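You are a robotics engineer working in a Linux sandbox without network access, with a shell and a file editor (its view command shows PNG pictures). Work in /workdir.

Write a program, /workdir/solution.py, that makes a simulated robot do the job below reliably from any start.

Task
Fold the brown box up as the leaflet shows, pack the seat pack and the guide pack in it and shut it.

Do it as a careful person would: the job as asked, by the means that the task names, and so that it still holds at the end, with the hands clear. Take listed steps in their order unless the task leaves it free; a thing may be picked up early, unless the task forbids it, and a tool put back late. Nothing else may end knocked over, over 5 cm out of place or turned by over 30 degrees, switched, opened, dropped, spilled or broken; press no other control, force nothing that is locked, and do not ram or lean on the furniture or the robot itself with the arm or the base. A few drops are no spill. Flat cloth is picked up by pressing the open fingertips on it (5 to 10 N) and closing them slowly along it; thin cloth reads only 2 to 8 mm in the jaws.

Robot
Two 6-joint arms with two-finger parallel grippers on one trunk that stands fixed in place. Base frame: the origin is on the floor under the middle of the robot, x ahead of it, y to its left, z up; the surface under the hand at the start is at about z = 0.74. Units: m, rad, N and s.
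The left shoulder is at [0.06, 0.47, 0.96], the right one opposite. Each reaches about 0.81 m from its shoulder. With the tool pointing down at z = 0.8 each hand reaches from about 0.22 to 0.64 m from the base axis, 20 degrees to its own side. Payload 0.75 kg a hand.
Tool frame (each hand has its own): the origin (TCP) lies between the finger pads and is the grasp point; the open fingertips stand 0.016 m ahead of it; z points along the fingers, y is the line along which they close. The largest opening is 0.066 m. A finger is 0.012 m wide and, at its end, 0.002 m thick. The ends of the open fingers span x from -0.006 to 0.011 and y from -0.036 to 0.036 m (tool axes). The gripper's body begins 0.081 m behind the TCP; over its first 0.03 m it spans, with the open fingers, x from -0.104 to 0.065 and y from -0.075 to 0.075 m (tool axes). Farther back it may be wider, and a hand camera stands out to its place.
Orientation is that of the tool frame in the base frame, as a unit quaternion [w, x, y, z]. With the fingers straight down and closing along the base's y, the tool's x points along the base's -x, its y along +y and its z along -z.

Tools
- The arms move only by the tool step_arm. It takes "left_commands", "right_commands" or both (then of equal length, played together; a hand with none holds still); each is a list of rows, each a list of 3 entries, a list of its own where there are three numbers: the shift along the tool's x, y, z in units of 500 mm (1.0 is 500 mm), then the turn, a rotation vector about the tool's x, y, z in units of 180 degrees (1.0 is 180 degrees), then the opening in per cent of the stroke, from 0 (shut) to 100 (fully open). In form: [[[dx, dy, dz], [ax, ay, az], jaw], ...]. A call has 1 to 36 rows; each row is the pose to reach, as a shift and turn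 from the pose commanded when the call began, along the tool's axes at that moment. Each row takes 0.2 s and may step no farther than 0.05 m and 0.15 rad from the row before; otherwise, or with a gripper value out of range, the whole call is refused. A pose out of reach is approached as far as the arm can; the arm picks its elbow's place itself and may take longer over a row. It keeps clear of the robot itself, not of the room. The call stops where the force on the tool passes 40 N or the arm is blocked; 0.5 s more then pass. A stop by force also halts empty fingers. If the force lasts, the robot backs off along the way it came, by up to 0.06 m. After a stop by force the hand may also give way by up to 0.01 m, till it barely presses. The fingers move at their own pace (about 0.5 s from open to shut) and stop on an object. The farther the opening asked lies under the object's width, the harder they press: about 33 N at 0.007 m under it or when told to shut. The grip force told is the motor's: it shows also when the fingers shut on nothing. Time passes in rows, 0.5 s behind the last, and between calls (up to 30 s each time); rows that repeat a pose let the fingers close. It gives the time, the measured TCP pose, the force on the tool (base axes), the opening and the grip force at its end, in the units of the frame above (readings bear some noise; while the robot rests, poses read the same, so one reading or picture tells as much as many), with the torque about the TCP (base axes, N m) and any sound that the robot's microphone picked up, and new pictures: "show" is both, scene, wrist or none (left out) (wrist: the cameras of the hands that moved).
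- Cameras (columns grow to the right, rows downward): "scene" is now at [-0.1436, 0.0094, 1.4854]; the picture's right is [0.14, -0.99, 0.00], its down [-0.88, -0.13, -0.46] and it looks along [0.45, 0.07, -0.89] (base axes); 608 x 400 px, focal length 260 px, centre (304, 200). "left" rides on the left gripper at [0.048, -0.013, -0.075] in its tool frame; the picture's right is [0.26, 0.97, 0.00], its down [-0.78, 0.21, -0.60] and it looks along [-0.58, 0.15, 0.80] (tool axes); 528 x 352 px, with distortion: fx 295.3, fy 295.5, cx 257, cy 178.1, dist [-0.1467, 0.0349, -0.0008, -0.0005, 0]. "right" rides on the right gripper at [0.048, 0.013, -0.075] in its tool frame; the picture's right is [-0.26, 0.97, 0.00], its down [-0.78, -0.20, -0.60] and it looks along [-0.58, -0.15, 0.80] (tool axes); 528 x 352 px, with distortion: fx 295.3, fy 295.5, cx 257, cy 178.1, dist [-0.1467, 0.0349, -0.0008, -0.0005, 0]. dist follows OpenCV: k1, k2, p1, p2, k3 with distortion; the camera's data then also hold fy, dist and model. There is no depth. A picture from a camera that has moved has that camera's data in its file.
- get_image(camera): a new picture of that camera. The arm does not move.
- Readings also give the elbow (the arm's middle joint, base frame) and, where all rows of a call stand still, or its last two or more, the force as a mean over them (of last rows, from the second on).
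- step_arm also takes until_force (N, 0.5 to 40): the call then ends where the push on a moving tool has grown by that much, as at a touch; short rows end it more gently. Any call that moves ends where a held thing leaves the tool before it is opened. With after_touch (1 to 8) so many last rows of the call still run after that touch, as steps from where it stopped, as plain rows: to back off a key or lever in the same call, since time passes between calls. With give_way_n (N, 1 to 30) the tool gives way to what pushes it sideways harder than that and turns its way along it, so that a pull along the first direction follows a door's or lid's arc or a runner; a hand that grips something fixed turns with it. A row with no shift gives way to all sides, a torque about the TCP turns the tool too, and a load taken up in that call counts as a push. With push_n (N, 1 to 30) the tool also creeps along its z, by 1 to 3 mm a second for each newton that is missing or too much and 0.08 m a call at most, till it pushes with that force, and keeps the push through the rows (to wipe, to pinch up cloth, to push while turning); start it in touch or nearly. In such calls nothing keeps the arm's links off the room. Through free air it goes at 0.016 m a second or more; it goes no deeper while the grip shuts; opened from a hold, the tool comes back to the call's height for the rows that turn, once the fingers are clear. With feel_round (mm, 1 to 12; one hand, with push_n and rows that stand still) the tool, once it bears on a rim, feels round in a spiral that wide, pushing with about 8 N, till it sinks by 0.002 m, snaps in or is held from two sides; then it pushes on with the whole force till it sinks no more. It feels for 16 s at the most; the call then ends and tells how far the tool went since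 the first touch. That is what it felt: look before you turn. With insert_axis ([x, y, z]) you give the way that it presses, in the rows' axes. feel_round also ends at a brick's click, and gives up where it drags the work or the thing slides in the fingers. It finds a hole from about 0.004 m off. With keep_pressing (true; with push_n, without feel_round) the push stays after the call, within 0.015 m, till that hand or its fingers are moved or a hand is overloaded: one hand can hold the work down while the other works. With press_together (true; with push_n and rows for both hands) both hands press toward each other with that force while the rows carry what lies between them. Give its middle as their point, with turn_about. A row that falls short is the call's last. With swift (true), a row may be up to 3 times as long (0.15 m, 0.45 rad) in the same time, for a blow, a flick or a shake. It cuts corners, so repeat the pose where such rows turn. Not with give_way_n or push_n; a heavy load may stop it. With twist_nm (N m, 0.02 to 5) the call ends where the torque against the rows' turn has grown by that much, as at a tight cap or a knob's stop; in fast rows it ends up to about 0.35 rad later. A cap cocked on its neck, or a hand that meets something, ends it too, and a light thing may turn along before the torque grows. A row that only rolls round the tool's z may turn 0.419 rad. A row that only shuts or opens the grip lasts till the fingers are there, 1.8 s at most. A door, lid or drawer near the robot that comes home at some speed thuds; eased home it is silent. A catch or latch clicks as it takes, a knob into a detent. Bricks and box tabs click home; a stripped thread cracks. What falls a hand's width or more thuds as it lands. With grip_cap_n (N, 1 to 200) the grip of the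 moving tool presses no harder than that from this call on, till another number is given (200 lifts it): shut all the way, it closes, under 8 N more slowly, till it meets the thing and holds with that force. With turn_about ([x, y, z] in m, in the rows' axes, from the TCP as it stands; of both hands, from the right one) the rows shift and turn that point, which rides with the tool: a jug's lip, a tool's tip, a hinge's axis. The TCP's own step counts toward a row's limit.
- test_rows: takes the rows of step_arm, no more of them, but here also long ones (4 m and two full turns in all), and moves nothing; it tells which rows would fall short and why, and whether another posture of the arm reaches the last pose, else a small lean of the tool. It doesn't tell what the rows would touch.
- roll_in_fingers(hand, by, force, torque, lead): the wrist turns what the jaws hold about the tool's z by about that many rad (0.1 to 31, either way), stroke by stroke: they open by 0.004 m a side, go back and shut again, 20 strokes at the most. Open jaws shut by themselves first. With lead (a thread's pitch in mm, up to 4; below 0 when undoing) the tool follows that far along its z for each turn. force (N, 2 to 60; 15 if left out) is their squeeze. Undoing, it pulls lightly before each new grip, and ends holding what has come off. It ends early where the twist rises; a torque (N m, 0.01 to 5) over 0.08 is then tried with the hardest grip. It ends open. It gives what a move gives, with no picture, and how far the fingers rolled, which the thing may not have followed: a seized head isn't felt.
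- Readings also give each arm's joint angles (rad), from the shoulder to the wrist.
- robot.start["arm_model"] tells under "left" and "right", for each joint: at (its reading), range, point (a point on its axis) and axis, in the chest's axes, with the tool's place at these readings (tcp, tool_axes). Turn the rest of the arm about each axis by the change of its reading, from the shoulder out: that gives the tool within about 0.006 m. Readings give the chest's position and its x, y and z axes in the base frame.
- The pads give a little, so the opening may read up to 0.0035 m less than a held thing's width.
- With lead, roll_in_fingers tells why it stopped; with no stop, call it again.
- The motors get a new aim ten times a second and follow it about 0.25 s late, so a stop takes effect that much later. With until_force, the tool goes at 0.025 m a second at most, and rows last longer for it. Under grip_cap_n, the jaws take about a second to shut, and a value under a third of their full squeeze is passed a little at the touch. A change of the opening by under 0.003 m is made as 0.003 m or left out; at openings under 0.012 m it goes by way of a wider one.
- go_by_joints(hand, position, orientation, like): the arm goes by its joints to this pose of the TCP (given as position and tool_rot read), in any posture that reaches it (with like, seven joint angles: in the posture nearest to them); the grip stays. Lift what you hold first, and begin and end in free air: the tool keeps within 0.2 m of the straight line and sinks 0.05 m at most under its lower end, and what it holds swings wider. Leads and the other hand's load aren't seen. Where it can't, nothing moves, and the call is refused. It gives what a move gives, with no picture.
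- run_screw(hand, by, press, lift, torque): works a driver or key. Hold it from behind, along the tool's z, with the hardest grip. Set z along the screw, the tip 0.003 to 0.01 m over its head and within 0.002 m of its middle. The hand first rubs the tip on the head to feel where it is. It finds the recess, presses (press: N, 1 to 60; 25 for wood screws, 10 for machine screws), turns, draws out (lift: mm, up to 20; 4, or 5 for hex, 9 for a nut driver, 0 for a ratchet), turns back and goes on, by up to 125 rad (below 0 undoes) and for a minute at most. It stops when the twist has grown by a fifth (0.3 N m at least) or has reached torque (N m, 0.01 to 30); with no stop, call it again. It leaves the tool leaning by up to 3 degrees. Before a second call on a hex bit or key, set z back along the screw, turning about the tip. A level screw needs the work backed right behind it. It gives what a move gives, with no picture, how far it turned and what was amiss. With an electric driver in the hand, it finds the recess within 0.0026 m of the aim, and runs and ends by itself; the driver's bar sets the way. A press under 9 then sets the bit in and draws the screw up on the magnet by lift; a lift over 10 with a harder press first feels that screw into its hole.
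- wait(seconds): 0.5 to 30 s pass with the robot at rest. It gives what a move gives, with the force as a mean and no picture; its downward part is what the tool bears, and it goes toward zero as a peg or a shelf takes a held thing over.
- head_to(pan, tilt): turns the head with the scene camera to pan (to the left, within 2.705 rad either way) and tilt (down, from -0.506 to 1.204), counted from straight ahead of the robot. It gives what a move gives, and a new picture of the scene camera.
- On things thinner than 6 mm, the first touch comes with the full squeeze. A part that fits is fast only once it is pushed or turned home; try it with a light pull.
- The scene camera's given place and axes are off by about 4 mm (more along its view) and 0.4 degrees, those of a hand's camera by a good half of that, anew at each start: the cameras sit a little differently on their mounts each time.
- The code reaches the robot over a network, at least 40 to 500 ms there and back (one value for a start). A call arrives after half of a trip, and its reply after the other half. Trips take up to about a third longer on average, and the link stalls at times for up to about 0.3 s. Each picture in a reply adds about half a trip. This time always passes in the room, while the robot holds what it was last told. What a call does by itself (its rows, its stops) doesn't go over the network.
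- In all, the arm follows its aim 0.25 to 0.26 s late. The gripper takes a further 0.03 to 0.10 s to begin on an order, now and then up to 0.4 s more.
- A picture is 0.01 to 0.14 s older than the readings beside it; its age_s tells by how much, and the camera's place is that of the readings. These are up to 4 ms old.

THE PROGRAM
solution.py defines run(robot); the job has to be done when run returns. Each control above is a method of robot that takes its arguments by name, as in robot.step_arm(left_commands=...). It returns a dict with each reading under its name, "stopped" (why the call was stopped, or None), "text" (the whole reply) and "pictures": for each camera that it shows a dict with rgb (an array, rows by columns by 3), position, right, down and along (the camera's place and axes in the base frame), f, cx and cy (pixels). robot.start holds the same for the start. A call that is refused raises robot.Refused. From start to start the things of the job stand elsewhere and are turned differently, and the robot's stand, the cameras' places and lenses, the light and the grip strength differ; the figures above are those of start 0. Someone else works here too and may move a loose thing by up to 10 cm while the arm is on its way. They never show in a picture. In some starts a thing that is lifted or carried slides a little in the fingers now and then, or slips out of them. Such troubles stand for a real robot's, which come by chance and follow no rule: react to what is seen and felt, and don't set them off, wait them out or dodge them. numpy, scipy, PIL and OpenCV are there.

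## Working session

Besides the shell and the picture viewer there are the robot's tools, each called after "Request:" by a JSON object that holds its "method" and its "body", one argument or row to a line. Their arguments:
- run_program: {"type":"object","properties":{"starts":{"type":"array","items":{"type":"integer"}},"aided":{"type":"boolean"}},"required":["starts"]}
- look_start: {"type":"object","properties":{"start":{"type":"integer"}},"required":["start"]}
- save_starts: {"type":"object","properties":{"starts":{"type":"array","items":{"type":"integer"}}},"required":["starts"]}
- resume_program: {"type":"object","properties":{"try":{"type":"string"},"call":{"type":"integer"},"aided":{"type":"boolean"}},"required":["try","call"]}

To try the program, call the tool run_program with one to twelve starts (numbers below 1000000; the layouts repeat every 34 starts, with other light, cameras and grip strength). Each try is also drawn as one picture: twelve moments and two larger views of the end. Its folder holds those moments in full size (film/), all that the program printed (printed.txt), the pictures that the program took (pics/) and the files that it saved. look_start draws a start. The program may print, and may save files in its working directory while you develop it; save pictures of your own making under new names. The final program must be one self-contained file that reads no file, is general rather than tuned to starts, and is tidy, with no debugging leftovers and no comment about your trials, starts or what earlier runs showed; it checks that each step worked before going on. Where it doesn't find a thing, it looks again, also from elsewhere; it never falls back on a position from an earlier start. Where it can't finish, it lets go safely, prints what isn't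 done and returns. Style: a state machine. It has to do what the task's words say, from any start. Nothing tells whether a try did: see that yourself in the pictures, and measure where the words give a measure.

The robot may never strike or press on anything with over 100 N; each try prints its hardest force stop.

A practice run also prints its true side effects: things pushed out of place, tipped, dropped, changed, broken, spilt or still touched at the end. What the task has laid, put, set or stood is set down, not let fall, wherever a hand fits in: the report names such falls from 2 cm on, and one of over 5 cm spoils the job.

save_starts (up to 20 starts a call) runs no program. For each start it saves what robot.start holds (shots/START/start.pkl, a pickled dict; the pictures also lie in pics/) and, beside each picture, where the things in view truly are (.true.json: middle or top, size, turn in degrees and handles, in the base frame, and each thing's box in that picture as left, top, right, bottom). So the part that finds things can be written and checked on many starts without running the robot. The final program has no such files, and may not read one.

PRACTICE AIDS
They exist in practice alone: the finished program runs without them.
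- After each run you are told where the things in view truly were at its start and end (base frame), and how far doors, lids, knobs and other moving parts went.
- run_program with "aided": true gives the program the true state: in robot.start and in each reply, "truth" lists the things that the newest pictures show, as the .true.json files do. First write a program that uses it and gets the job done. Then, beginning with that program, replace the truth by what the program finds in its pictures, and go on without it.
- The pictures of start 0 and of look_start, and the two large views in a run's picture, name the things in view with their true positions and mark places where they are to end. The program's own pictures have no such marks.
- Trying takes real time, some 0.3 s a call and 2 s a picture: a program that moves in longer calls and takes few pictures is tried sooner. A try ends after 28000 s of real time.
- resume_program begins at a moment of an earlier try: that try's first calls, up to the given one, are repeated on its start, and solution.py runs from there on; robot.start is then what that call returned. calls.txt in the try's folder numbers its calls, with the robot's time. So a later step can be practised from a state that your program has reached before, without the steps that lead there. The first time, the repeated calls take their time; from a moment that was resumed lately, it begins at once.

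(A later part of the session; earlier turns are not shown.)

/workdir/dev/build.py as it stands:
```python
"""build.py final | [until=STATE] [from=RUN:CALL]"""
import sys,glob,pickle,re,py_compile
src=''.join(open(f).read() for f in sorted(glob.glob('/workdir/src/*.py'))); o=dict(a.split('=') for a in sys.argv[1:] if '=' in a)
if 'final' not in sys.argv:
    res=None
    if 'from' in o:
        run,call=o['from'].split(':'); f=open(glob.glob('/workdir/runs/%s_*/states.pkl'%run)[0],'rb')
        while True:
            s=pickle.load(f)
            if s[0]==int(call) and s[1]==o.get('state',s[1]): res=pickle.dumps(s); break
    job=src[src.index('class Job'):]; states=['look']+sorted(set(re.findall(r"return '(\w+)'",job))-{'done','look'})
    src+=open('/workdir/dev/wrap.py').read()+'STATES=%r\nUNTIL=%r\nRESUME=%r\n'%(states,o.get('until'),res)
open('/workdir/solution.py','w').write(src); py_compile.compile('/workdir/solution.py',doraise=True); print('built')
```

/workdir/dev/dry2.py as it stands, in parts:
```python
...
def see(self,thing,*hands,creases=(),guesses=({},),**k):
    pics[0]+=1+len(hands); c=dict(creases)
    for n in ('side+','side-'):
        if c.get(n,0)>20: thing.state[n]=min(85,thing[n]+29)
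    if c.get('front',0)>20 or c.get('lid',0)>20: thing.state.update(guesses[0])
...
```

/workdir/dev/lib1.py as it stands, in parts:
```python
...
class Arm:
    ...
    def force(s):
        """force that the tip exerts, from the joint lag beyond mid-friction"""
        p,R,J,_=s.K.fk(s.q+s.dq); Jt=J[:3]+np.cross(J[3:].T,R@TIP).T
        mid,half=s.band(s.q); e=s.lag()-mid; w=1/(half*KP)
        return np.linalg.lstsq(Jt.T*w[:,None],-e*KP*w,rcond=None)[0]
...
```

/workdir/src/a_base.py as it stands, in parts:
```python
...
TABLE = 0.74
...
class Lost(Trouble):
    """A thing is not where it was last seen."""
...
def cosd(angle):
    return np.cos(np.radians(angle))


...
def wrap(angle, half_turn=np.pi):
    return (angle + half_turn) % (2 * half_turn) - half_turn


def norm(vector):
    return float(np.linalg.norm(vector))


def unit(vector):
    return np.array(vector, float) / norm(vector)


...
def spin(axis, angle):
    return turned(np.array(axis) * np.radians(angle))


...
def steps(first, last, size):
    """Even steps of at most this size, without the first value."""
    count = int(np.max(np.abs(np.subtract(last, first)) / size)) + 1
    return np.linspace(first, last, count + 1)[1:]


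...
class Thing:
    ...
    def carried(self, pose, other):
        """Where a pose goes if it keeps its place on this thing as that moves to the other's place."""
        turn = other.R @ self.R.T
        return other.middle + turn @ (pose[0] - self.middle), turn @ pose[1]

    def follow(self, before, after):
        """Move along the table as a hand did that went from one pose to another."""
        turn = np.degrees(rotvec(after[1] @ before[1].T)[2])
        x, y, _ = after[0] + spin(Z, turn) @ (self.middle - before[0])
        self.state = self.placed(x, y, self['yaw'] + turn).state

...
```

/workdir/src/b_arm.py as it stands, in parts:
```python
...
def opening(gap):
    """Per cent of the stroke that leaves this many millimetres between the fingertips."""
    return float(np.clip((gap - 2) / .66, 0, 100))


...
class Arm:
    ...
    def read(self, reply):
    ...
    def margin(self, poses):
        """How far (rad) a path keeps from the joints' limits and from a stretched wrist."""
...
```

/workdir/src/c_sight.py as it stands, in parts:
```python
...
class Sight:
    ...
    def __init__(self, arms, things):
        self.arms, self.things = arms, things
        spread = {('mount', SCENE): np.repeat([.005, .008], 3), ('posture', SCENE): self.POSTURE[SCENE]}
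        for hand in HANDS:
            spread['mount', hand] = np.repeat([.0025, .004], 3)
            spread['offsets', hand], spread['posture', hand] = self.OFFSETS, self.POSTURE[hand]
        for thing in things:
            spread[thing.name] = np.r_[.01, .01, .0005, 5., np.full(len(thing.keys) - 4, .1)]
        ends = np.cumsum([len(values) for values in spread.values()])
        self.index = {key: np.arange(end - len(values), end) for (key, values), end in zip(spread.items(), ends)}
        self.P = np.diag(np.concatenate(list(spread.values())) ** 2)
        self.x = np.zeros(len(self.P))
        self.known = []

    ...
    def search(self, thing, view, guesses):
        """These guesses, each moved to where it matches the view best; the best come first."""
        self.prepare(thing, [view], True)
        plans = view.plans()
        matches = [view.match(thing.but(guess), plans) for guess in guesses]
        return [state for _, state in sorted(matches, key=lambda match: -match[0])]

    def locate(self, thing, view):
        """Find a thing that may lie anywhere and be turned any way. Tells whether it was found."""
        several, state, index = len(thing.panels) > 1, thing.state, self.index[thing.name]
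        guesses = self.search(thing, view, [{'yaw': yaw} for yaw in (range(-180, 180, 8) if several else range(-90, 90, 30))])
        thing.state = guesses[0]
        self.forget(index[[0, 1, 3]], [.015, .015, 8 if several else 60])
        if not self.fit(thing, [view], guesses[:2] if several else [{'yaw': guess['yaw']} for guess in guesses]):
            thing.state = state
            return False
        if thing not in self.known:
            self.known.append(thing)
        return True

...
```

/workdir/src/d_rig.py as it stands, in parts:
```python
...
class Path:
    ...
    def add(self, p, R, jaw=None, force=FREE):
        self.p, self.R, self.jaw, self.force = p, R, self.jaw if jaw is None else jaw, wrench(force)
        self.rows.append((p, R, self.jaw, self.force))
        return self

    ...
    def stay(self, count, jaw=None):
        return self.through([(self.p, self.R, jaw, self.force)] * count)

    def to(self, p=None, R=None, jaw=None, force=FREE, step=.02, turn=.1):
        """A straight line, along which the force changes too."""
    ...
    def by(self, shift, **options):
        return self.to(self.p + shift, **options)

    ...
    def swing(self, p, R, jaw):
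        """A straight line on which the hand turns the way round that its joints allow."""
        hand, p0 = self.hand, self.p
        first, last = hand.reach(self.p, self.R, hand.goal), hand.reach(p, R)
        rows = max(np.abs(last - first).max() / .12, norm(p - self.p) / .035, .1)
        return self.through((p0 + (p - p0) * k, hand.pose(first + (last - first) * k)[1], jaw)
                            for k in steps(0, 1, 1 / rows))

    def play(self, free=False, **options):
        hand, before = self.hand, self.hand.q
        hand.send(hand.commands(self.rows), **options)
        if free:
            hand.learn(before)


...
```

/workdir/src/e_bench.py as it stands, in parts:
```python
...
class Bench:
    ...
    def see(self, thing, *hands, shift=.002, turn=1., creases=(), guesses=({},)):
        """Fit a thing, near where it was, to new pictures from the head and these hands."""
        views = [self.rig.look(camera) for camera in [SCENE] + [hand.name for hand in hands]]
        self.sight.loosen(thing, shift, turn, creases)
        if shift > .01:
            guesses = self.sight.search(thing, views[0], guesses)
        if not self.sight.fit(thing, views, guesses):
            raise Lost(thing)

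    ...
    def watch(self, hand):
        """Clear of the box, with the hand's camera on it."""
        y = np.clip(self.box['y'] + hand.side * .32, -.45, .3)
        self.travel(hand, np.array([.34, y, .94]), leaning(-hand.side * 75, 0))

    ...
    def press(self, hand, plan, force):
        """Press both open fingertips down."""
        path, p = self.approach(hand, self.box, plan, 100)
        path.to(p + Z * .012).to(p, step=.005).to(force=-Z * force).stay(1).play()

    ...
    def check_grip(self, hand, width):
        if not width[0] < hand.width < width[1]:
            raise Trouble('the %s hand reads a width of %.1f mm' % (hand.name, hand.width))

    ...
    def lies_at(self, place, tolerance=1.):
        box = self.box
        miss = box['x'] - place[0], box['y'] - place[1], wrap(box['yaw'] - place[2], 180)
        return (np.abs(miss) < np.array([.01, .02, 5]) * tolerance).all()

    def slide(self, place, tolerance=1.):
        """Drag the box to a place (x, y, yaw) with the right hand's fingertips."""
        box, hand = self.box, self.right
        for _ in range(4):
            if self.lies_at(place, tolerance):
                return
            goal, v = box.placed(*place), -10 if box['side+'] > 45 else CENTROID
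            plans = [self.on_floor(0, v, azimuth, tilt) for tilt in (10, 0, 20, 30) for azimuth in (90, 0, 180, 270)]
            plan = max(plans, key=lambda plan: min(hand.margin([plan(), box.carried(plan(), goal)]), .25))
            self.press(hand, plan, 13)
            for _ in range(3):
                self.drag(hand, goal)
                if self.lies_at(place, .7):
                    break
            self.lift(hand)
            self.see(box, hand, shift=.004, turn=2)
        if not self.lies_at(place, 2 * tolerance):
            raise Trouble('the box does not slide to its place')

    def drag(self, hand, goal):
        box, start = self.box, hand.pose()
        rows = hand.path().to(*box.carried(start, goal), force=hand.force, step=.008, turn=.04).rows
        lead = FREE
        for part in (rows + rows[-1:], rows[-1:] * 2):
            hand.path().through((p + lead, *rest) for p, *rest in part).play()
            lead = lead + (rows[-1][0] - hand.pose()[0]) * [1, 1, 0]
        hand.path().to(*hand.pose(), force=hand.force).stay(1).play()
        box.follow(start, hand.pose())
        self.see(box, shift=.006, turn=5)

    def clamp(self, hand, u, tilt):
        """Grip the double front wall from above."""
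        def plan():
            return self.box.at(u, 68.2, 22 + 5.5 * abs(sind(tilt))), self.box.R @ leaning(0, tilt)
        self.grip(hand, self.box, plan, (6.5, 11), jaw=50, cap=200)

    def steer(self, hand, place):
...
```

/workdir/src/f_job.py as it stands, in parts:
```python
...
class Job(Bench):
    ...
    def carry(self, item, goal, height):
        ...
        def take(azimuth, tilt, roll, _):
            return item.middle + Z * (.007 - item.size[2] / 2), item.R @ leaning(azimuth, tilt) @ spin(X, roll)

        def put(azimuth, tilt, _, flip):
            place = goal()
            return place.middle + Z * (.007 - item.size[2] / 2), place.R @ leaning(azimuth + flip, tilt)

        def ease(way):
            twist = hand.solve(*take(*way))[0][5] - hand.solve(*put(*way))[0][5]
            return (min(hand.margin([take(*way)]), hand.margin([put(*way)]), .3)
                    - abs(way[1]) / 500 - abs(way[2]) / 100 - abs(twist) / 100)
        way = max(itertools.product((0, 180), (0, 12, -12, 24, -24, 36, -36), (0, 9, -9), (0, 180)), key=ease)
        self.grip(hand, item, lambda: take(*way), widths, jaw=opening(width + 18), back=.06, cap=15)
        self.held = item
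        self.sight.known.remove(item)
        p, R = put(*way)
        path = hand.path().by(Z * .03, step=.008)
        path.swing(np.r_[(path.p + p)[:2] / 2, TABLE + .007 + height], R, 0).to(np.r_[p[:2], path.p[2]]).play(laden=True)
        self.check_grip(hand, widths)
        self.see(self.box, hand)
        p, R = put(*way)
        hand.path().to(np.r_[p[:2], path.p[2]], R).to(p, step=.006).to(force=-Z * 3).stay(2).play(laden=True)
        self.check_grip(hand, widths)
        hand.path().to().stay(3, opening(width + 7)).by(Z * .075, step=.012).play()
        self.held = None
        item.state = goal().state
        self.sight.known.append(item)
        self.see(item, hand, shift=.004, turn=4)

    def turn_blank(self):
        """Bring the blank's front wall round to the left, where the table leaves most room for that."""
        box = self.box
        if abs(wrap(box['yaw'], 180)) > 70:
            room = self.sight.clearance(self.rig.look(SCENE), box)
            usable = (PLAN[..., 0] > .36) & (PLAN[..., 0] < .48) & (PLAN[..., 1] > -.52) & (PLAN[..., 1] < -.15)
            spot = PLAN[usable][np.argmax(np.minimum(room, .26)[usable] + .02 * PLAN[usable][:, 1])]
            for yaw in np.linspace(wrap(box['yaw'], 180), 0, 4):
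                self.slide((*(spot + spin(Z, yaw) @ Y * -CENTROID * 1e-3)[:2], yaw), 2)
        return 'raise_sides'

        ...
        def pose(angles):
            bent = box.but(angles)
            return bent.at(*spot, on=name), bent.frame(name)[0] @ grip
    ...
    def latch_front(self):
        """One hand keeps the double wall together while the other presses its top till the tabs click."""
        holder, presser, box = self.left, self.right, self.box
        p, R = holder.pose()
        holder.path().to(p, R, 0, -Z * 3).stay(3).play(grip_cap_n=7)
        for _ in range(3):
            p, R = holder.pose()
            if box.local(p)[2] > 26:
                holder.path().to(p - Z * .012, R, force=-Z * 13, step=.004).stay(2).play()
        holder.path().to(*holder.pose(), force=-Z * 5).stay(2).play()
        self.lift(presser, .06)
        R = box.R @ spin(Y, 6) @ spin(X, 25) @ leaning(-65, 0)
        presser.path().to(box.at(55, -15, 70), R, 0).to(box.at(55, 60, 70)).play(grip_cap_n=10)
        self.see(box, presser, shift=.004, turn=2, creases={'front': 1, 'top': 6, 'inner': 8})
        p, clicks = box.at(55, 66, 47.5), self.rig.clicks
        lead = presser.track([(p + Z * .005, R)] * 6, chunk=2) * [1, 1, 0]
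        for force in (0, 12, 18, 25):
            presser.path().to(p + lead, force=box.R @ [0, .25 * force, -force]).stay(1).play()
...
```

Request:
{"method": "run_program", "body": {
  "starts": [0,4,12,20],
  "aided": true
}}

```text
start 0: the program ran to its end; ended at 122 s after 77 calls; force stops 0; side effects: set guides is still touched; picture: runs/054_start0/film.png
truly, at the start (base frame, m): brown box middle [0.401, -0.208, 0.741], turned 135.0 degrees; seat pack middle [0.349, 0.057, 0.752], turned -95.0 degrees; brown box inside top [0.4, -0.209, 0.743], turned 135.0 degrees; guide pack middle [0.487, 0.136, 0.75], turned -49.0 degrees; brown box back wall middle [0.335, -0.274, 0.741], turned to -0.0 degrees (shut 90.0, open 0.0); brown box left back ear middle [0.409, -0.346, 0.741], turned to 0.0 degrees (shut 90.0, open 0.0); brown box lid middle [0.273, -0.336, 0.741], turned to 0.0 degrees (shut 90.0, open 0.0); brown box left side middle [0.474, -0.281, 0.741], turned to 0.0 degrees (shut 90.0, open 0.0); brown box left lid wing middle [0.337, -0.404, 0.741], turned to 0.0 degrees (shut 90.0, open 0.0); brown box right back ear middle [0.263, -0.201, 0.741], turned to 0.0 degrees (shut 90.0, open 0.0); brown box right side middle [0.329, -0.135, 0.741], turned to 0.0 degrees (shut 90.0, open 0.0); brown box right lid wing middle [0.205, -0.272, 0.741], turned to 0.0 degrees (shut 90.0, open 0.0); brown box front wall middle [0.467, -0.142, 0.741], turned to -0.0 degrees (shut 90.0, open 0.0); brown box lid flap middle [0.214, -0.395, 0.741], turned to 0.0 degrees (shut 90.0, open 0.0); brown box left front ear middle [0.542, -0.214, 0.741], turned to -0.0 degrees (shut 90.0, open 0.0); brown box wall top middle [0.485, -0.124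, 0.741], turned to -0.0 degrees (shut 90.0, open 0.0)
truly, at the end (base frame, m): brown box middle [0.401, -0.208, 0.741], turned 135.0 degrees; seat pack middle [0.345, 0.25, 0.752], turned -91.0 degrees; brown box inside top [0.4, -0.209, 0.743], turned 135.0 degrees; guide pack middle [0.486, 0.135, 0.75], turned -49.0 degrees; brown box right front ear middle [0.396, -0.068, 0.741], turned to -0.0 degrees (shut 90.0, open 0.0); brown box left lid wing middle [0.337, -0.404, 0.741], turned to 0.0 degrees (shut 90.0, open 0.0); brown box inner wall middle [0.502, -0.107, 0.741], turned to 0.0 degrees (shut 90.0, open 0.0); brown box lid middle [0.273, -0.336, 0.741], turned to 0.0 degrees (shut 90.0, open 0.0); brown box left back ear middle [0.409, -0.346, 0.741], turned to 0.0 degrees (shut 90.0, open 0.0); brown box lid flap middle [0.214, -0.395, 0.741], turned to 0.0 degrees (shut 90.0, open 0.0); brown box wall top middle [0.485, -0.124, 0.741], turned to -0.0 degrees (shut 90.0, open 0.0); brown box front wall middle [0.467, -0.142, 0.741], turned to -0.0 degrees (shut 90.0, open 0.0); brown box back wall middle [0.335, -0.274, 0.741], turned to -0.0 degrees (shut 90.0, open 0.0); brown box right lid wing middle [0.205, -0.272, 0.741], turned to 0.0 degrees (shut 90.0, open 0.0); brown box left side middle [0.474, -0.281, 0.741], turned to 0.0 degrees (shut 90.0, open 0.0); brown box right side middle [0.329, -0.135, 0.741], turned to 0.0 degrees (shut 90.0, open 0.0)
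truly, parts that move: brown box back wall turns from 90 (shut) to 0 (open) degrees: -0 at the start, -0 to -0 on the way, -0 at the end; brown box left back ear turns from 90 (shut) to 0 (open) degrees: 0 at the start, 0 to 0 on the way, 0 at the end; brown box lid turns from 90 (shut) to 0 (open) degrees: 0 at the start, 0 to 0 on the way, 0 at the end; brown box left side turns from 90 (shut) to 0 (open) degrees: 0 at the start, 0 to 0 on the way, 0 at the end; brown box left lid wing turns from 90 (shut) to 0 (open) degrees: 0 at the start, 0 to 0 on the way, 0 at the end; brown box right back ear turns from 90 (shut) to 0 (open) degrees: 0 at the start, 0 to 0 on the way, 0 at the end; brown box right side turns from 90 (shut) to 0 (open) degrees: 0 at the start, 0 to 0 on the way, 0 at the end; brown box right lid wing turns from 90 (shut) to 0 (open) degrees: 0 at the start, 0 to 0 on the way, 0 at the end

start 4: the program ran to its end; ended at 70 s after 52 calls; force stops 0; side effects: none; picture: runs/054_start4/film.png
truly, at the start (base frame, m): brown box middle [0.433, -0.099, 0.741], turned 179.0 degrees; seat pack middle [0.3, 0.23, 0.752], turned 161.0 degrees; brown box inside top [0.433, -0.101, 0.743], turned 179.0 degrees; guide pack middle [0.477, 0.254, 0.75], turned 167.0 degrees; brown box back wall middle [0.431, -0.193, 0.741], turned to -0.0 degrees (shut 90.0, open 0.0); brown box right side middle [0.33, -0.098, 0.741], turned to 0.0 degrees (shut 90.0, open 0.0); brown box right back ear middle [0.328, -0.19, 0.741], turned to 0.0 degrees (shut 90.0, open 0.0); brown box front wall middle [0.434, -0.006, 0.741], turned to -0.0 degrees (shut 90.0, open 0.0); brown box lid middle [0.43, -0.281, 0.741], turned to 0.0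 degrees (shut 90.0, open 0.0); brown box left side middle [0.536, -0.101, 0.741], turned to 0.0 degrees (shut 90.0, open 0.0); brown box right lid wing middle [0.337, -0.282, 0.741], turned to 0.0 degrees (shut 90.0, open 0.0); brown box left back ear middle [0.534, -0.194, 0.741], turned to 0.0 degrees (shut 90.0, open 0.0); brown box right front ear middle [0.331, -0.003, 0.741], turned to -0.0 degrees (shut 90.0, open 0.0); brown box wall top middle [0.435, 0.019, 0.741], turned to -0.0 degrees (shut 90.0, open 0.0); brown box inner wall middle [0.435, 0.043, 0.741], turned to 0.0 degrees (shut 90.0, open 0.0); brown box left lid wing middle [0.523, -0.285, 0.741], turned to 0.0 degrees (shut 90.0, open 0.0)
truly, at the end (base frame, m): brown box middle [0.433, -0.099, 0.741], turned 179.0 degrees; seat pack middle [0.3, 0.23, 0.752], turned 161.0 degrees; brown box inside top [0.433, -0.101, 0.743], turned 179.0 degrees; guide pack middle [0.477, 0.254, 0.75], turned 167.0 degrees; brown box right lid wing middle [0.337, -0.282, 0.741], turned to 0.0 degrees (shut 90.0, open 0.0); brown box lid flap middle [0.429, -0.364, 0.741], turned to 0.0 degrees (shut 90.0, open 0.0); brown box lid middle [0.43, -0.281, 0.741], turned to 0.0 degrees (shut 90.0, open 0.0); brown box right back ear middle [0.328, -0.19, 0.741], turned to 0.0 degrees (shut 90.0, open 0.0); brown box back wall middle [0.431, -0.193, 0.741], turned to -0.0 degrees (shut 90.0, open 0.0); brown box left lid wing middle [0.523, -0.285, 0.741], turned to 0.0 degrees (shut 90.0, open 0.0); brown box right side middle [0.33, -0.098, 0.741], turned to 0.0 degrees (shut 90.0, open 0.0); brown box left back ear middle [0.534, -0.194, 0.741], turned to 0.0 degrees (shut 90.0, open 0.0)
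truly, parts that move: brown box back wall turns from 90 (shut) to 0 (open) degrees: -0 at the start, -0 to -0 on the way, -0 at the end; brown box right side turns from 90 (shut) to 0 (open) degrees: 0 at the start, 0 to 0 on the way, 0 at the end; brown box right back ear turns from 90 (shut) to 0 (open) degrees: 0 at the start, 0 to 0 on the way, 0 at the end; brown box front wall turns from 90 (shut) to 0 (open) degrees: -0 at the start, -0 to -0 on the way, -0 at the end; brown box lid turns from 90 (shut) to 0 (open) degrees: 0 at the start, 0 to 0 on the way, 0 at the end; brown box left side turns from 90 (shut) to 0 (open) degrees: 0 at the start, 0 to 0 on the way, 0 at the end; brown box right lid wing turns from 90 (shut) to 0 (open) degrees: 0 at the start, 0 to 0 on the way, 0 at the end; brown box left back ear turns from 90 (shut) to 0 (open) degrees: 0 at the start, 0 to 0 on the way, 0 at the end

start 12: the program ran to its end; ended at 99 s after 74 calls; force stops 0; side effects: none; picture: runs/054_start12/film.png
truly, at the start (base frame, m): brown box middle [0.529, -0.181, 0.741], turned 2.0 degrees; seat pack middle [0.43, 0.244, 0.752], turned 84.0 degrees; brown box inside top [0.529, -0.179, 0.743], turned 2.0 degrees; guide pack middle [0.548, 0.283, 0.75], turned 121.0 degrees; brown box left back ear middle [0.422, -0.093, 0.741], turned to 0.0 degrees (shut 90.0, open 0.0); brown box left side middle [0.426, -0.185, 0.741], turned to 0.0 degrees (shut 90.0, open 0.0); brown box left lid wing middle [0.428, -0.001, 0.741], turned to 0.0 degrees (shut 90.0, open 0.0); brown box left front ear middle [0.43, -0.281, 0.741], turned to -0.0 degrees (shut 90.0, open 0.0); brown box back wall middle [0.525, -0.088, 0.741],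 turned to -0.0 degrees (shut 90.0, open 0.0); brown box lid flap middle [0.518, 0.083, 0.741], turned to 0.0 degrees (shut 90.0, open 0.0); brown box lid middle [0.521, 0.0, 0.741], turned to 0.0 degrees (shut 90.0, open 0.0); brown box front wall middle [0.533, -0.274, 0.741], turned to -0.0 degrees (shut 90.0, open 0.0); brown box wall top middle [0.534, -0.299, 0.741], turned to -0.0 degrees (shut 90.0, open 0.0); brown box inner wall middle [0.535, -0.324, 0.741], turned to 0.0 degrees (shut 90.0, open 0.0); brown box right back ear middle [0.628, -0.084, 0.741], turned to 0.0 degrees (shut 90.0, open 0.0); brown box right side middle [0.632, -0.177, 0.741], turned to 0.0 degrees (shut 90.0, open 0.0)
truly, at the end (base frame, m): brown box middle [0.499, -0.411, 0.741], turned 13.0 degrees; seat pack middle [0.43, 0.244, 0.752], turned 84.0 degrees; brown box inside top [0.499, -0.41, 0.743], turned 13.0 degrees; guide pack middle [0.548, 0.283, 0.75], turned 121.0 degrees; brown box back wall middle [0.478, -0.32, 0.741], turned to 0.0 degrees (shut 90.0, open 0.0); brown box left back ear middle [0.378, -0.344, 0.742], turned to 0.4 degrees (shut 90.0, open 0.0); brown box lid middle [0.459, -0.235, 0.742], turned to 0.0 degrees (shut 90.0, open 0.0); brown box left side middle [0.399, -0.434, 0.742], turned to 0.4 degrees (shut 90.0, open 0.0); brown box right back ear middle [0.579, -0.298, 0.742], turned to 0.6 degrees (shut 90.0, open 0.0); brown box left lid wing middle [0.367, -0.253, 0.742], turned to 0.2 degrees (shut 90.0, open 0.0); brown box right side middle [0.6, -0.388, 0.742], turned to 0.5 degrees (shut 90.0, open 0.0); brown box right lid wing middle [0.549, -0.211, 0.742], turned to 0.3 degrees (shut 90.0, open 0.0); brown box front wall middle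 [0.52, -0.502, 0.742], turned to 0.1 degrees (shut 90.0, open 0.0); brown box lid flap middle [0.44, -0.153, 0.742], turned to 0.0 degrees (shut 90.0, open 0.0); brown box left front ear middle [0.421, -0.527, 0.742], turned to -0.0 degrees (shut 90.0, open 0.0); brown box wall top middle [0.526, -0.526, 0.742], turned to -0.0 degrees (shut 90.0, open 0.0)
truly, parts that move: brown box left back ear turns from 90 (shut) to 0 (open) degrees: 0 at the start, 0 to 0.4 on the way, 0.4 at the end; brown box left side turns from 90 (shut) to 0 (open) degrees: 0 at the start, 0 to 0.4 on the way, 0.4 at the end; brown box left lid wing turns from 90 (shut) to 0 (open) degrees: 0 at the start, 0 to 0.2 on the way, 0.2 at the end; brown box left front ear turns from 90 (shut) to 0 (open) degrees: -0 at the start, -0 to -0 on the way, -0 at the end; brown box back wall turns from 90 (shut) to 0 (open) degrees: -0 at the start, -0 to 0.1 on the way, 0 at the end; brown box lid flap turns from 90 (shut) to 0 (open) degrees: 0 at the start, 0 to 0 on the way, 0 at the end; brown box lid turns from 90 (shut) to 0 (open) degrees: 0 at the start, 0 to 0 on the way, 0 at the end; brown box front wall turns from 90 (shut) to 0 (open) degrees: -0 at the start, -0 to 0.2 on the way, 0.1 at the end

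start 20: the program ran to its end; ended at 132 s after 90 calls; force stops 0; side effects: none; picture: runs/054_start20/film.png
truly, at the start (base frame, m): brown box middle [0.342, -0.165, 0.741], turned 15.0 degrees; seat pack middle [0.316, 0.238, 0.752], turned -174.0 degrees; brown box inside top [0.342, -0.163, 0.743], turned 15.0 degrees; guide pack middle [0.436, 0.153, 0.75], turned -103.0 degrees; brown box left side middle [0.243, -0.192, 0.741], turned to 0.0 degrees (shut 90.0, open 0.0); brown box front wall middle [0.367, -0.255, 0.741], turned to -0.0 degrees (shut 90.0, open 0.0); brown box back wall middle [0.318, -0.075, 0.741], turned to -0.0 degrees (shut 90.0, open 0.0); brown box lid flap middle [0.273, 0.09, 0.741], turned to 0.0 degrees (shut 90.0, open 0.0); brown box left front ear middle [0.268, -0.284, 0.741], turned to -0.0 degrees (shut 90.0, open 0.0); brown box left back ear middle [0.219, -0.103, 0.741], turned to 0.0 degrees (shut 90.0, open 0.0); brown box wall top middle [0.374, -0.279, 0.741], turned to -0.0 degrees (shut 90.0, open 0.0); brown box lid middle [0.295, 0.01, 0.741], turned to 0.0 degrees (shut 90.0, open 0.0); brown box right side middle [0.442, -0.138, 0.741], turned to 0.0 degrees (shut 90.0, open 0.0); brown box inner wall middle [0.38, -0.303, 0.741], turned to 0.0 degrees (shut 90.0, open 0.0); brown box right lid wing middle [0.384, 0.037, 0.741], turned to 0.0 degrees (shut 90.0, open 0.0); brown box left lid wing middle [0.204, -0.012, 0.741], turned to 0.0 degrees (shut 90.0, open 0.0)
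truly, at the end (base frame, m): brown box middle [0.476, -0.561, 0.741], turned 17.0 degrees; seat pack middle [0.316, 0.238, 0.752], turned -174.0 degrees; guide pack middle [0.427, 0.252, 0.75], turned -89.0 degrees; brown box back wall middle [0.449, -0.472, 0.742], turned to 0.0 degrees (shut 90.0, open 0.0); brown box left back ear middle [0.351, -0.503, 0.742], turned to 0.5 degrees (shut 90.0, open 0.0); brown box left side middle [0.378, -0.592, 0.742], turned to 0.4 degrees (shut 90.0, open 0.0); brown box lid middle [0.423, -0.388, 0.742], turned to -0.0 degrees (shut 90.0, open 0.0); brown box right back ear middle [0.547, -0.443, 0.742], turned to 0.5 degrees (shut 90.0, open 0.0); brown box right side middle [0.575, -0.531, 0.742], turned to 0.5 degrees (shut 90.0, open 0.0); brown box left lid wing middle [0.333, -0.413, 0.742], turned to 0.1 degrees (shut 90.0, open 0.0); brown box right lid wing middle [0.511, -0.358, 0.742], turned to 0.1 degrees (shut 90.0, open 0.0); brown box front wall middle [0.504, -0.651, 0.742], turned to 0.1 degrees (shut 90.0, open 0.0); brown box wall top middle [0.511, -0.674, 0.742], turned to -0.0 degrees (shut 90.0, open 0.0); brown box left front ear middle [0.406, -0.683, 0.742], turned to -0.0 degrees (shut 90.0, open 0.0); brown box lid flap middle [0.398, -0.309, 0.742], turned to 0.0 degrees (shut 90.0, open 0.0); brown box right front ear middle [0.603, -0.622, 0.742], turned to -0.0 degrees (shut 90.0, open 0.0)
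truly, parts that move: brown box left side turns from 90 (shut) to 0 (open) degrees: 0 at the start, 0 to 0.4 on the way, 0.4 at the end; brown box front wall turns from 90 (shut) to 0 (open) degrees: -0 at the start, -0 to 0.3 on the way, 0.1 at the end; brown box back wall turns from 90 (shut) to 0 (open) degrees: -0 at the start, -0 to 0.3 on the way, 0 at the end; brown box lid flap turns from 90 (shut) to 0 (open) degrees: 0 at the start, 0 to 0 on the way, 0 at the end; brown box left front ear turns from 90 (shut) to 0 (open) degrees: -0 at the start, -0 to -0 on the way, -0 at the end; brown box left back ear turns from 90 (shut) to 0 (open) degrees: 0 at the start, 0 to 0.5 on the way, 0.5 at the end; brown box wall top turns from 90 (shut) to 0 (open) degrees: -0 at the start, -0 to -0 on the way, -0 at the end; brown box lid turns from 90 (shut) to 0 (open) degrees: 0 at the start, -0.3 to 0 on the way, -0 at the end
```

```bash
cd /workdir; for d in $(ls -d runs/*/ | tail -4); do echo $d; grep -E "^##|FAIL|:" $d/out.txt | cut -c1-200; done
```

```text
runs/054_start0/
## 0 look t 0 real 0 box[401 -208 -45]  
## 5 calibrate t 4 real 7  
## 49 clear_table t 69 real 82  
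  m 67 clear_table.carry l[-182.8 301.8 40.0] e[82 -78 5] F[0 -0 -7] w30.6  STOP stopped in row 6 (left hand): the held thing left the tool; 
clear_table: the left hand was stopped: stopped in row 6 (left hand): the held thing left the tool; the commanded pose is now the measured one
## 71 clear_table t 113 real 128  
Traceback (most recent call last):
ValueError: list.remove(x): x not in list
## end 77 t 122 real 139   [-0.0 -0.2 0.0 -0.8 -0.4 -1.3] [0.6 -0.1 -0.1 -0.8 -2.7 -4.4]
runs/054_start12/
## 0 look t 0 real 0 box[529 -181 -178]  
## 5 calibrate t 4 real 7  
## 49 clear_table t 57 real 72  
## 52 turn_blank t 58 real 75  
 v 72 slide.drag brown s FAIL 0.09/164 s2 moved[0 0 0] err[29.1 43.3 48.4]  |  
turn_blank: the brown box is not where it was
Traceback (most recent call last):
<run_path>.Lost: the brown box is not where it was
During handling of the above exception, another exception occurred:
Traceback (most recent call last):
<run_path>.Trouble: the left hand cannot reach [ 0.34 -0.05  0.94]
## end 74 t 99 real 135   [-0.9 -0.1 0.3 3.1 -1.4 -0.5] [-0.7 0.1 0.2 0.7 -0.3 -3.2]
runs/054_start20/
## 0 look t 0 real 0 box[342 -165 -165]  
## 5 calibrate t 4 real 7  
## 49 clear_table t 59 real 76  
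## 63 turn_blank t 82 real 105  
 v 88 slide.drag brown s FAIL 0.10/197 s7 moved[0 0 0] err[28.8 37.3 52.4]  |  
turn_blank: the brown box is not where it was
Traceback (most recent call last):
<run_path>.Lost: the brown box is not where it was
During handling of the above exception, another exception occurred:
Traceback (most recent call last):
<run_path>.Trouble: the left hand cannot reach [ 0.34 -0.21  0.94]
## end 90 t 132 real 176   [-0.1 -0.4 0.5 2.0 -1.4 -1.3] [-1.2 0.2 0.1 1.6 2.1 -3.2]
runs/054_start4/
## 0 look t 0 real 0 box[433 -99 -1]  
## 5 calibrate t 4 real 7  
## 49 clear_table t 68 real 79  
## 52 turn_blank t 70 real 82  
## 52 raise_sides t 70 real 82  
## end 52 t 70 real 82   [-0.9 0.2 -0.5 1.7 -0.2 -2.4] [1.0 0.4 -0.8 -3.2 -0.6 0.6]
```

```bash
cd /workdir; cat runs/054_start0/out.txt | sed -n '1,50p' | cut -c1-170 | grep -v "m .* calibrate"; sed -n '/turn_blank t/,$p' runs/054_start12/out.txt | head -22 | cut -c1-170; grep -E "carry" runs/054_start20/out.txt | cut -c1-170
```

```text
## 0 look t 0 real 0 box[401 -208 -45]  
 v 3 look.find brown s ok 0.80/254 s1 moved[-2 -1 -1] err[8.5 3.1 0.2]  |  
 v 4 look.find guide s ok 0.92/50 s0 moved[-1 -2 11] err[3.5 1.6 0.2]  |  
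 v 5 look.find seat  s ok 1.00/54 s0 moved[-1 -1 -4] err[6.3 1.7 0.6]  |  
## 5 calibrate t 4 real 7  
  m 6 _run_code.calibrate l[-252.7 81.2 139.9] e[-2 -0 -3] F[-1 0 9] w66.0  
 v 8 _run_code.calibrate brown sl ok 0.77/229 s1 moved[0 -0 0] err[8.9 2.7 0.2]  |  
  m 9 _run_code.calibrate l[-275.3 107.0 149.2] e[-0 1 1] F[-1 1 -2] w66.0  
 v 11 _run_code.calibrate brown sl ok 0.82/305 s0 moved[0 0 0] err[9.1 2.8 0.2]  |  
  m 12 _run_code.calibrate l[-234.9 85.3 115.3] e[-0 -1 2] F[1 -0 -1] w66.0  
 v 14 _run_code.calibrate brown sl ok 0.76/406 s1 moved[1 -3 -0] err[9.6 0.3 0.1]  |  
  m 15 _run_code.calibrate l[-231.1 61.6 91.4] e[-0 1 -3] F[2 -1 2] w66.0  
 v 17 _run_code.calibrate brown sl ok 0.83/328 s1 moved[-0 0 0] err[9.4 0.4 0.2]  |  
  m 18 _run_code.calibrate l[-222.6 52.0 81.9] e[-1 0 -3] F[-2 0 7] w66.0  
 v 20 _run_code.calibrate brown sl ok 0.81/276 s0 moved[-0 -0 0] err[9.3 0.0 0.2]  |  
  m 21 _run_code.calibrate l[-188.7 87.3 91.0] e[-1 -0 -2] F[0 0 -1] w66.0  
 v 23 _run_code.calibrate brown sl ok 0.74/309 s2 moved[-0 1 0] err[9.2 1.4 0.2]  |  
  m 24 _run_code.calibrate l[-225.7 60.5 74.0] e[-1 0 -1] F[-1 -0 -1] w66.0  
 v 26 _run_code.calibrate brown sl ok 0.79/403 s0 moved[0 -0 0] err[9.3 1.2 0.2]  |  
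  m 28 _run_code.calibrate r[-84.7 -54.1 142.3] e[-1 -1 -1] F[-1 -0 4] w66.0  
 v 30 _run_code.calibrate brown sr ok 0.82/334 s6 moved[0 -0 -0] err[9.6 1.2 0.3]  |  
  m 31 _run_code.calibrate r[-10.9 -80.8 149.8] e[1 0 2] F[1 -2 -1] w66.0  
 v 33 _run_code.calibrate brown sr ok 0.84/387 s1 moved[2 1 0] err[11.2 2.3 0.4]  |  
  m 34 _run_code.calibrate r[58.8 -78.3 113.6] e[-1 0 -0] F[0 1 -7] w66.0  
 v 36 _run_code.calibrate brown sr ok 0.82/383 s1 moved[0 0 0] err[11.3 2.4 0.4]  |  
  m 37 _run_code.calibrate r[27.5 -94.0 93.7] e[1 0 -1] F[-1 1 -4] w66.0  
 v 39 _run_code.calibrate brown sr ok 0.84/383 s0 moved[0 -0 0] err[11.4 2.4 0.5]  |  
  m 40 _run_code.calibrate r[-56.6 -88.8 84.9] e[-0 -1 0] F[-0 -2 7] w66.0  
 v 42 _run_code.calibrate brown sr ok 0.82/318 s0 moved[-0 0 -0] err[11.4 2.5 0.4]  |  
  m 43 _run_code.calibrate r[69.7 -45.1 93.1] e[0 -0 -0] F[-1 -3 5] w66.0  
 v 45 _run_code.calibrate brown sr ok 0.82/394 s1 moved[-1 -0 -0] err[10.8 2.2 0.4]  |  
  m 46 _run_code.calibrate r[31.2 -83.8 74.4] e[1 1 -0] F[-0 -0 -1] w66.0  
 v 48 _run_code.calibrate brown sr ok 0.84/318 s0 moved[-0 -0 0] err[10.7 2.2 0.4]  |  
## 49 clear_table t 69 real 82  
 v 50 _run_code.clear_table guide s ok 0.94/48 s0 moved[1 -1 0] err[4.1 0.4 0.4]  |  
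 v 51 _run_code.clear_table seat  s ok 1.00/54 s0 moved[1 -1 -0] err[7.3 0.4 0.1]  |  
  m 52 grip.approach l[-224.8 148.4 63.1] e[-0 0 -2] F[-1 -0 3] w58.0  
 v 54 grip.approach seat  sl ok 0.99/78 s1 moved[-0 0 0] err[7.3 0.7 0.4]  |  
  m 55 carry.grip l[-226.0 147.2 1.9] e[-1 -1 -3] F[-1 -0 -5] w41.7  
  m 56 clear_table.carry l[-363.9 279.8 33.6] e[0 -1 -2] F[0 1 0] w41.7  
 v 58 clear_table.carry brown sl ok 0.80/253 s0 moved[-0 -0 0] err[10.6 2.2 0.5]  |  
  m 59 clear_table.carry l[-366.2 282.2 2.1] e[-2 1 -3] F[-1 1 -7] w41.7  
  m 60 clear_table.carry l[-363.7 282.6 81.6] e[0 1 1] F[-1 0 9] w46.6  
 v 62 clear_table.carry seat  sl ok 1.00/82 s1 moved[-0 0 0] err[5.0 0.4 1.2]  |  
  m 63 grip.approach l[-182.7 299.7 63.1] e[1 0 -2] F[-2 -0 2] w61.5  
 v 65 grip.approach guide sl ok 1.00/78 s1 moved[0 1 0] err[4.3 1.5 0.4]  |  
  m 66 carry.grip l[-186.1 299.9 0.9] e[-2 -0 -5] F[-0 -0 -4] w45.7  
  m 67 clear_table.carry l[-182.8 301.8 40.0] e[82 -78 5] F[0 -0 -7] w30.6  STOP stopped in row 6 (left hand): the held thing left the tool; 
clear_table: the left hand was stopped: stopped in row 6 (left hand): the held thing left the tool; the commanded pose is now the measured one
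  m 68 recover.release l[-179.0 301.2 96.8] e[4 -1 7] F[-2 0 3] w39.6  
## 52 turn_blank t 58 real 75  
  m 54 press.approach r[9.8 -57.1 38.1] e[3 3 -3] F[-3 -2 -3] w65.9  
 v 56 press.approach brown sr ok 0.98/217 s0 moved[0 0 0] err[2.8 -4.0 -0.0]  |  
  m 57 slide.press r[0.0 -58.8 -0.7] e[0 1 -3] F[3 2 -6] w65.9  
  m 58 slide.drag r[63.5 150.8 0.2] e[2 -7 1] F[-1 3 -17] w64.8 box[477 -383 180]  
  m 59 slide.drag r[63.0 155.7 0.2] e[3 -9 1] F[-2 3 -18] w65.5 box[477 -388 179]  
  m 60 slide.drag r[63.1 155.7 0.3] e[0 -0 0] F[0 0 -12] w65.5  
 v 61 slide.drag brown s ok 0.98/196 s4 moved[1 10 -4] err[1.7 -3.3 -0.1]  |  
  m 62 slide.lift r[4.4 -48.8 69.7] e[-0 -0 -1] F[5 1 11] w65.9  
 v 64 turn_blank.slide brown sr ok 0.98/255 s0 moved[-0 0 -0] err[1.5 -2.9 -0.1]  |  
  m 65 press.approach r[1.7 -68.3 41.5] e[2 -1 0] F[-2 0 -5] w65.9  
 v 67 press.approach brown sr ok 0.97/293 s1 moved[-1 0 -0] err[0.9 -2.5 -0.1]  |  
  m 68 slide.press r[1.2 -59.5 -0.6] e[1 0 -3] F[2 0 -5] w65.9  
  m 69 slide.drag r[5.9 -51.8 -0.8] e[3 -6 -0] F[-4 3 -20] w65.5 box[495 -410 -168]  
  m 70 slide.drag r[3.9 -47.2 -0.6] e[5 -8 0] F[-3 4 -20] w65.9 box[498 -414 -167]  
  m 71 slide.drag r[3.9 -47.2 -0.6] e[0 0 0] F[0 -0 -12] w65.9  
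 v 72 slide.drag brown s FAIL 0.09/164 s2 moved[0 0 0] err[29.1 43.3 48.4]  |  
turn_blank: the brown box is not where it was
  m 73 recover.release l[-585.8 -579.6 314.1] e[0 -1 5] F[0 -2 3] w40.0  
  m 74 recover.release r[5.2 -70.7 43.1] e[4 -3 -6] F[1 -3 14] w39.6 box[499 -411 -167]  
Traceback (most recent call last):
  File "solution.py", line 1416, in run
  m 55 carry.grip l[-173.5 -284.5 2.8] e[-0 -2 -3] F[-0 0 -7] w45.8  
```

View /workdir/runs/054_start0/film.png

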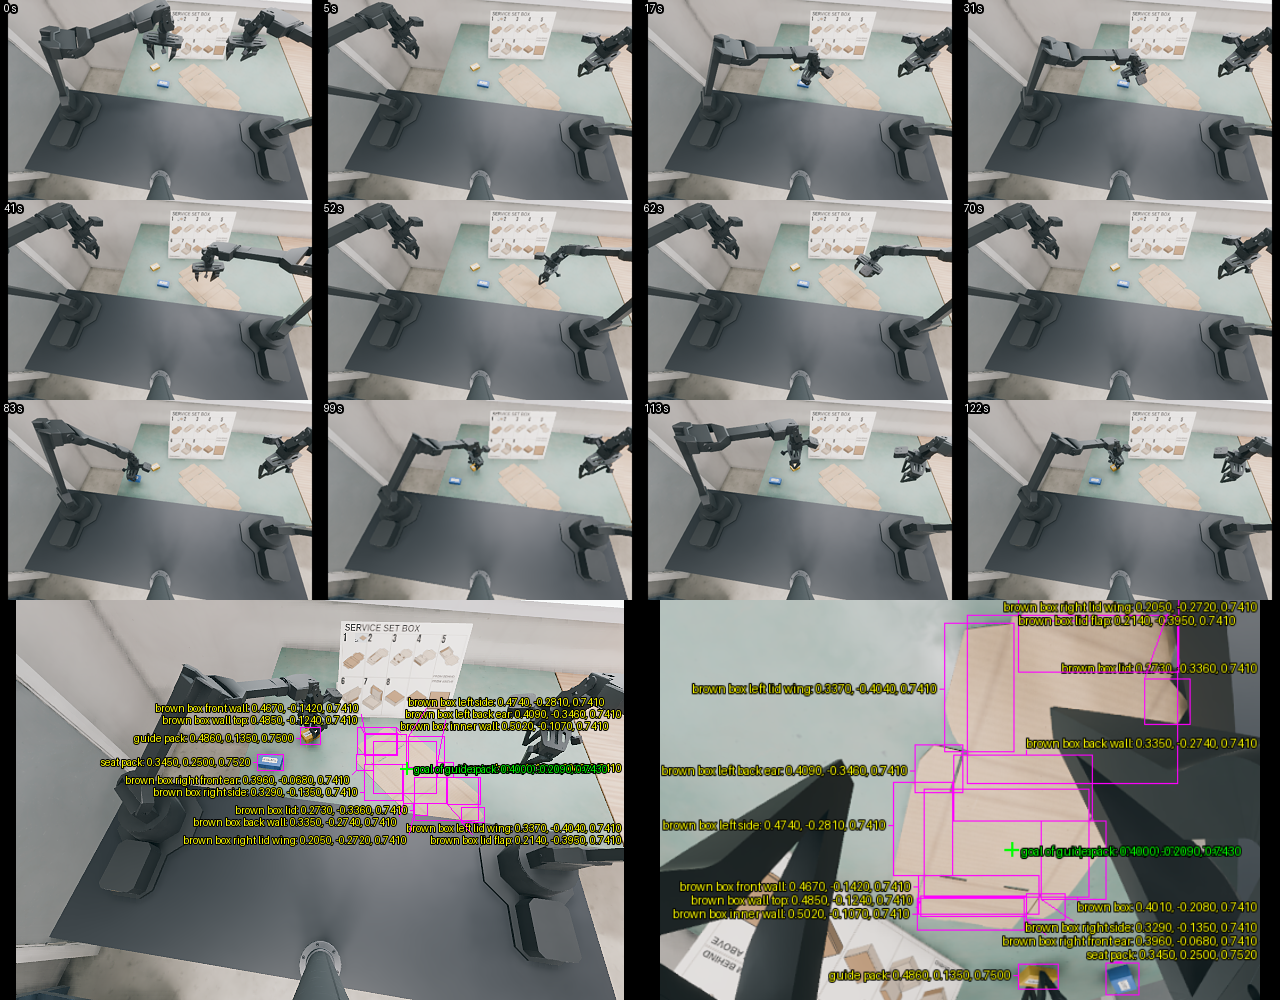

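```bash
cd /workdir; python3 - <<'E'
p='/workdir/src/e_bench.py'; s=open(p).read()
a=s.index("    def drag(self"); b=s.index("    def clamp(self")
s=s[:a]+'''    def drag(self, hand, goal):
        """Card follows a turn of the fingertips only while it slides, so they go to and fro as they turn."""
        box, (p0, R0), down = self.box, hand.pose(), hand.force[:3]
        shift, turn = box.carried((p0, R0), goal)[0] - p0, wrap(goal['yaw'] - box['yaw'], 180)
        strokes = int(max(abs(turn) / 18 - norm(shift) / .15 + .8, 0))
        path, across = hand.path(), unit(R0[:, 0] * [1, 1, 0])
        across *= -np.sign((spin(Z, turn / 2) @ across) @ [.5, 1, 0])
        for k in steps(0, 1, 1 / (norm(shift) / .01 + 14 * strokes + 2)):
            p = p0 + shift * k + spin(Z, turn * k) @ across * .035 * (1 - cosd(360 * strokes * k))
            path.add(p, spin(Z, turn * k) @ R0, force=down + .35 * norm(down) * (p - path.p) / (norm(p - path.p) + .001))
        path.stay(1).play()
        hand.path().to(*hand.pose(), force=down).stay(1).play()
        box.follow((p0, R0), hand.pose())
        self.see(box, shift=.02, turn=3 + abs(turn) / 2,
                 guesses=[{'yaw': box['yaw'] - turn * k} for k in steps(-.1, 1, 6 / max(abs(turn), 6))])

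'''+s[b:]
s=s.replace("""        y = np.clip(self.box['y'] + hand.side * .32, -.45, .3)
""","""        y = hand.side * np.clip(hand.side * self.box['y'] + .32, .15, .45)
""")
s=s.replace("guesses = self.sight.search(thing, views[0], guesses)\n","guesses = self.sight.search(thing, views[0], guesses)[:5]\n")
s=s.replace("self.press(hand, plan, 13)","self.press(hand, plan, 15)")
s=s.replace("""            for _ in range(3):
                self.drag(hand, goal)
                if self.lies_at(place, .7):
                    break
""","""            for _ in range(3):
                self.drag(hand, goal)
                if self.lies_at(place, .7 * tolerance) or hand.margin([box.carried(hand.pose(), goal)]) < .15:
                    break
""")
open(p,'w').write(s)
p='/workdir/src/f_job.py'; s=open(p).read()
a=s.index("        self.held = item\n"); b=s.index("    def turn_blank")
s=s[:a]+'''        self.sight.known.discard(item)
        try:
            self.hover(hand, *put(*way), height)
            self.check_grip(hand, widths)
            self.see(self.box, hand)
            self.set_down(hand, *put(*way), width)
        except Trouble:
            if widths[0] < hand.width < widths[1]:
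                self.hover(hand, *take(*way), height)
                self.set_down(hand, *take(*way), width)
            raise Lost(item)
        item.state = goal().state
        self.sight.known.add(item)
        self.see(item, hand, shift=.004, turn=4)

    def hover(self, hand, p, R, height):
        """Carry a pack to over a pose, no higher than it has to be."""
        path = hand.path()
        path.to(np.r_[path.p[:2], max(path.p[2], TABLE + .037)], step=.008)
        path.swing(np.r_[(path.p + p)[:2] / 2, TABLE + .007 + height], R, 0).to(np.r_[p[:2], path.p[2]]).play(laden=True)

    def set_down(self, hand, p, R, width):
        path = hand.path()
        path.to(np.r_[p[:2], path.p[2]], R).to(p, step=.006).to(force=-Z * 3).stay(2).play(laden=True)
        hand.path().to().stay(3, opening(width + 9)).by(Z * .075, step=.012).play()

'''+s[b:]
open(p,'w').write(s)
p='/workdir/src/c_sight.py'; s=open(p).read()
s=s.replace("self.known = []","self.known = set()").replace("""        if thing not in self.known:
            self.known.append(thing)
""","""        self.known.add(thing)
""")
open(p,'w').write(s)
E
sed -i 's/j.sight.known=\[t for t in j.sight.things if t.name in s\[.known.\]\]/j.sight.known={t for t in j.sight.things if t.name in s["known"]}/; s/in(.play.,.see.,/in("_run_code","run_path","play","see",/' dev/wrap.py; sed -i 's/known.append/known.add/' dev/dry2.py
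for s in 12 20 6 0 9; do python3 dev/dry2.py $s until=fold_ears; done; python3 dev/build.py until=crease_front
```

```text
built
```

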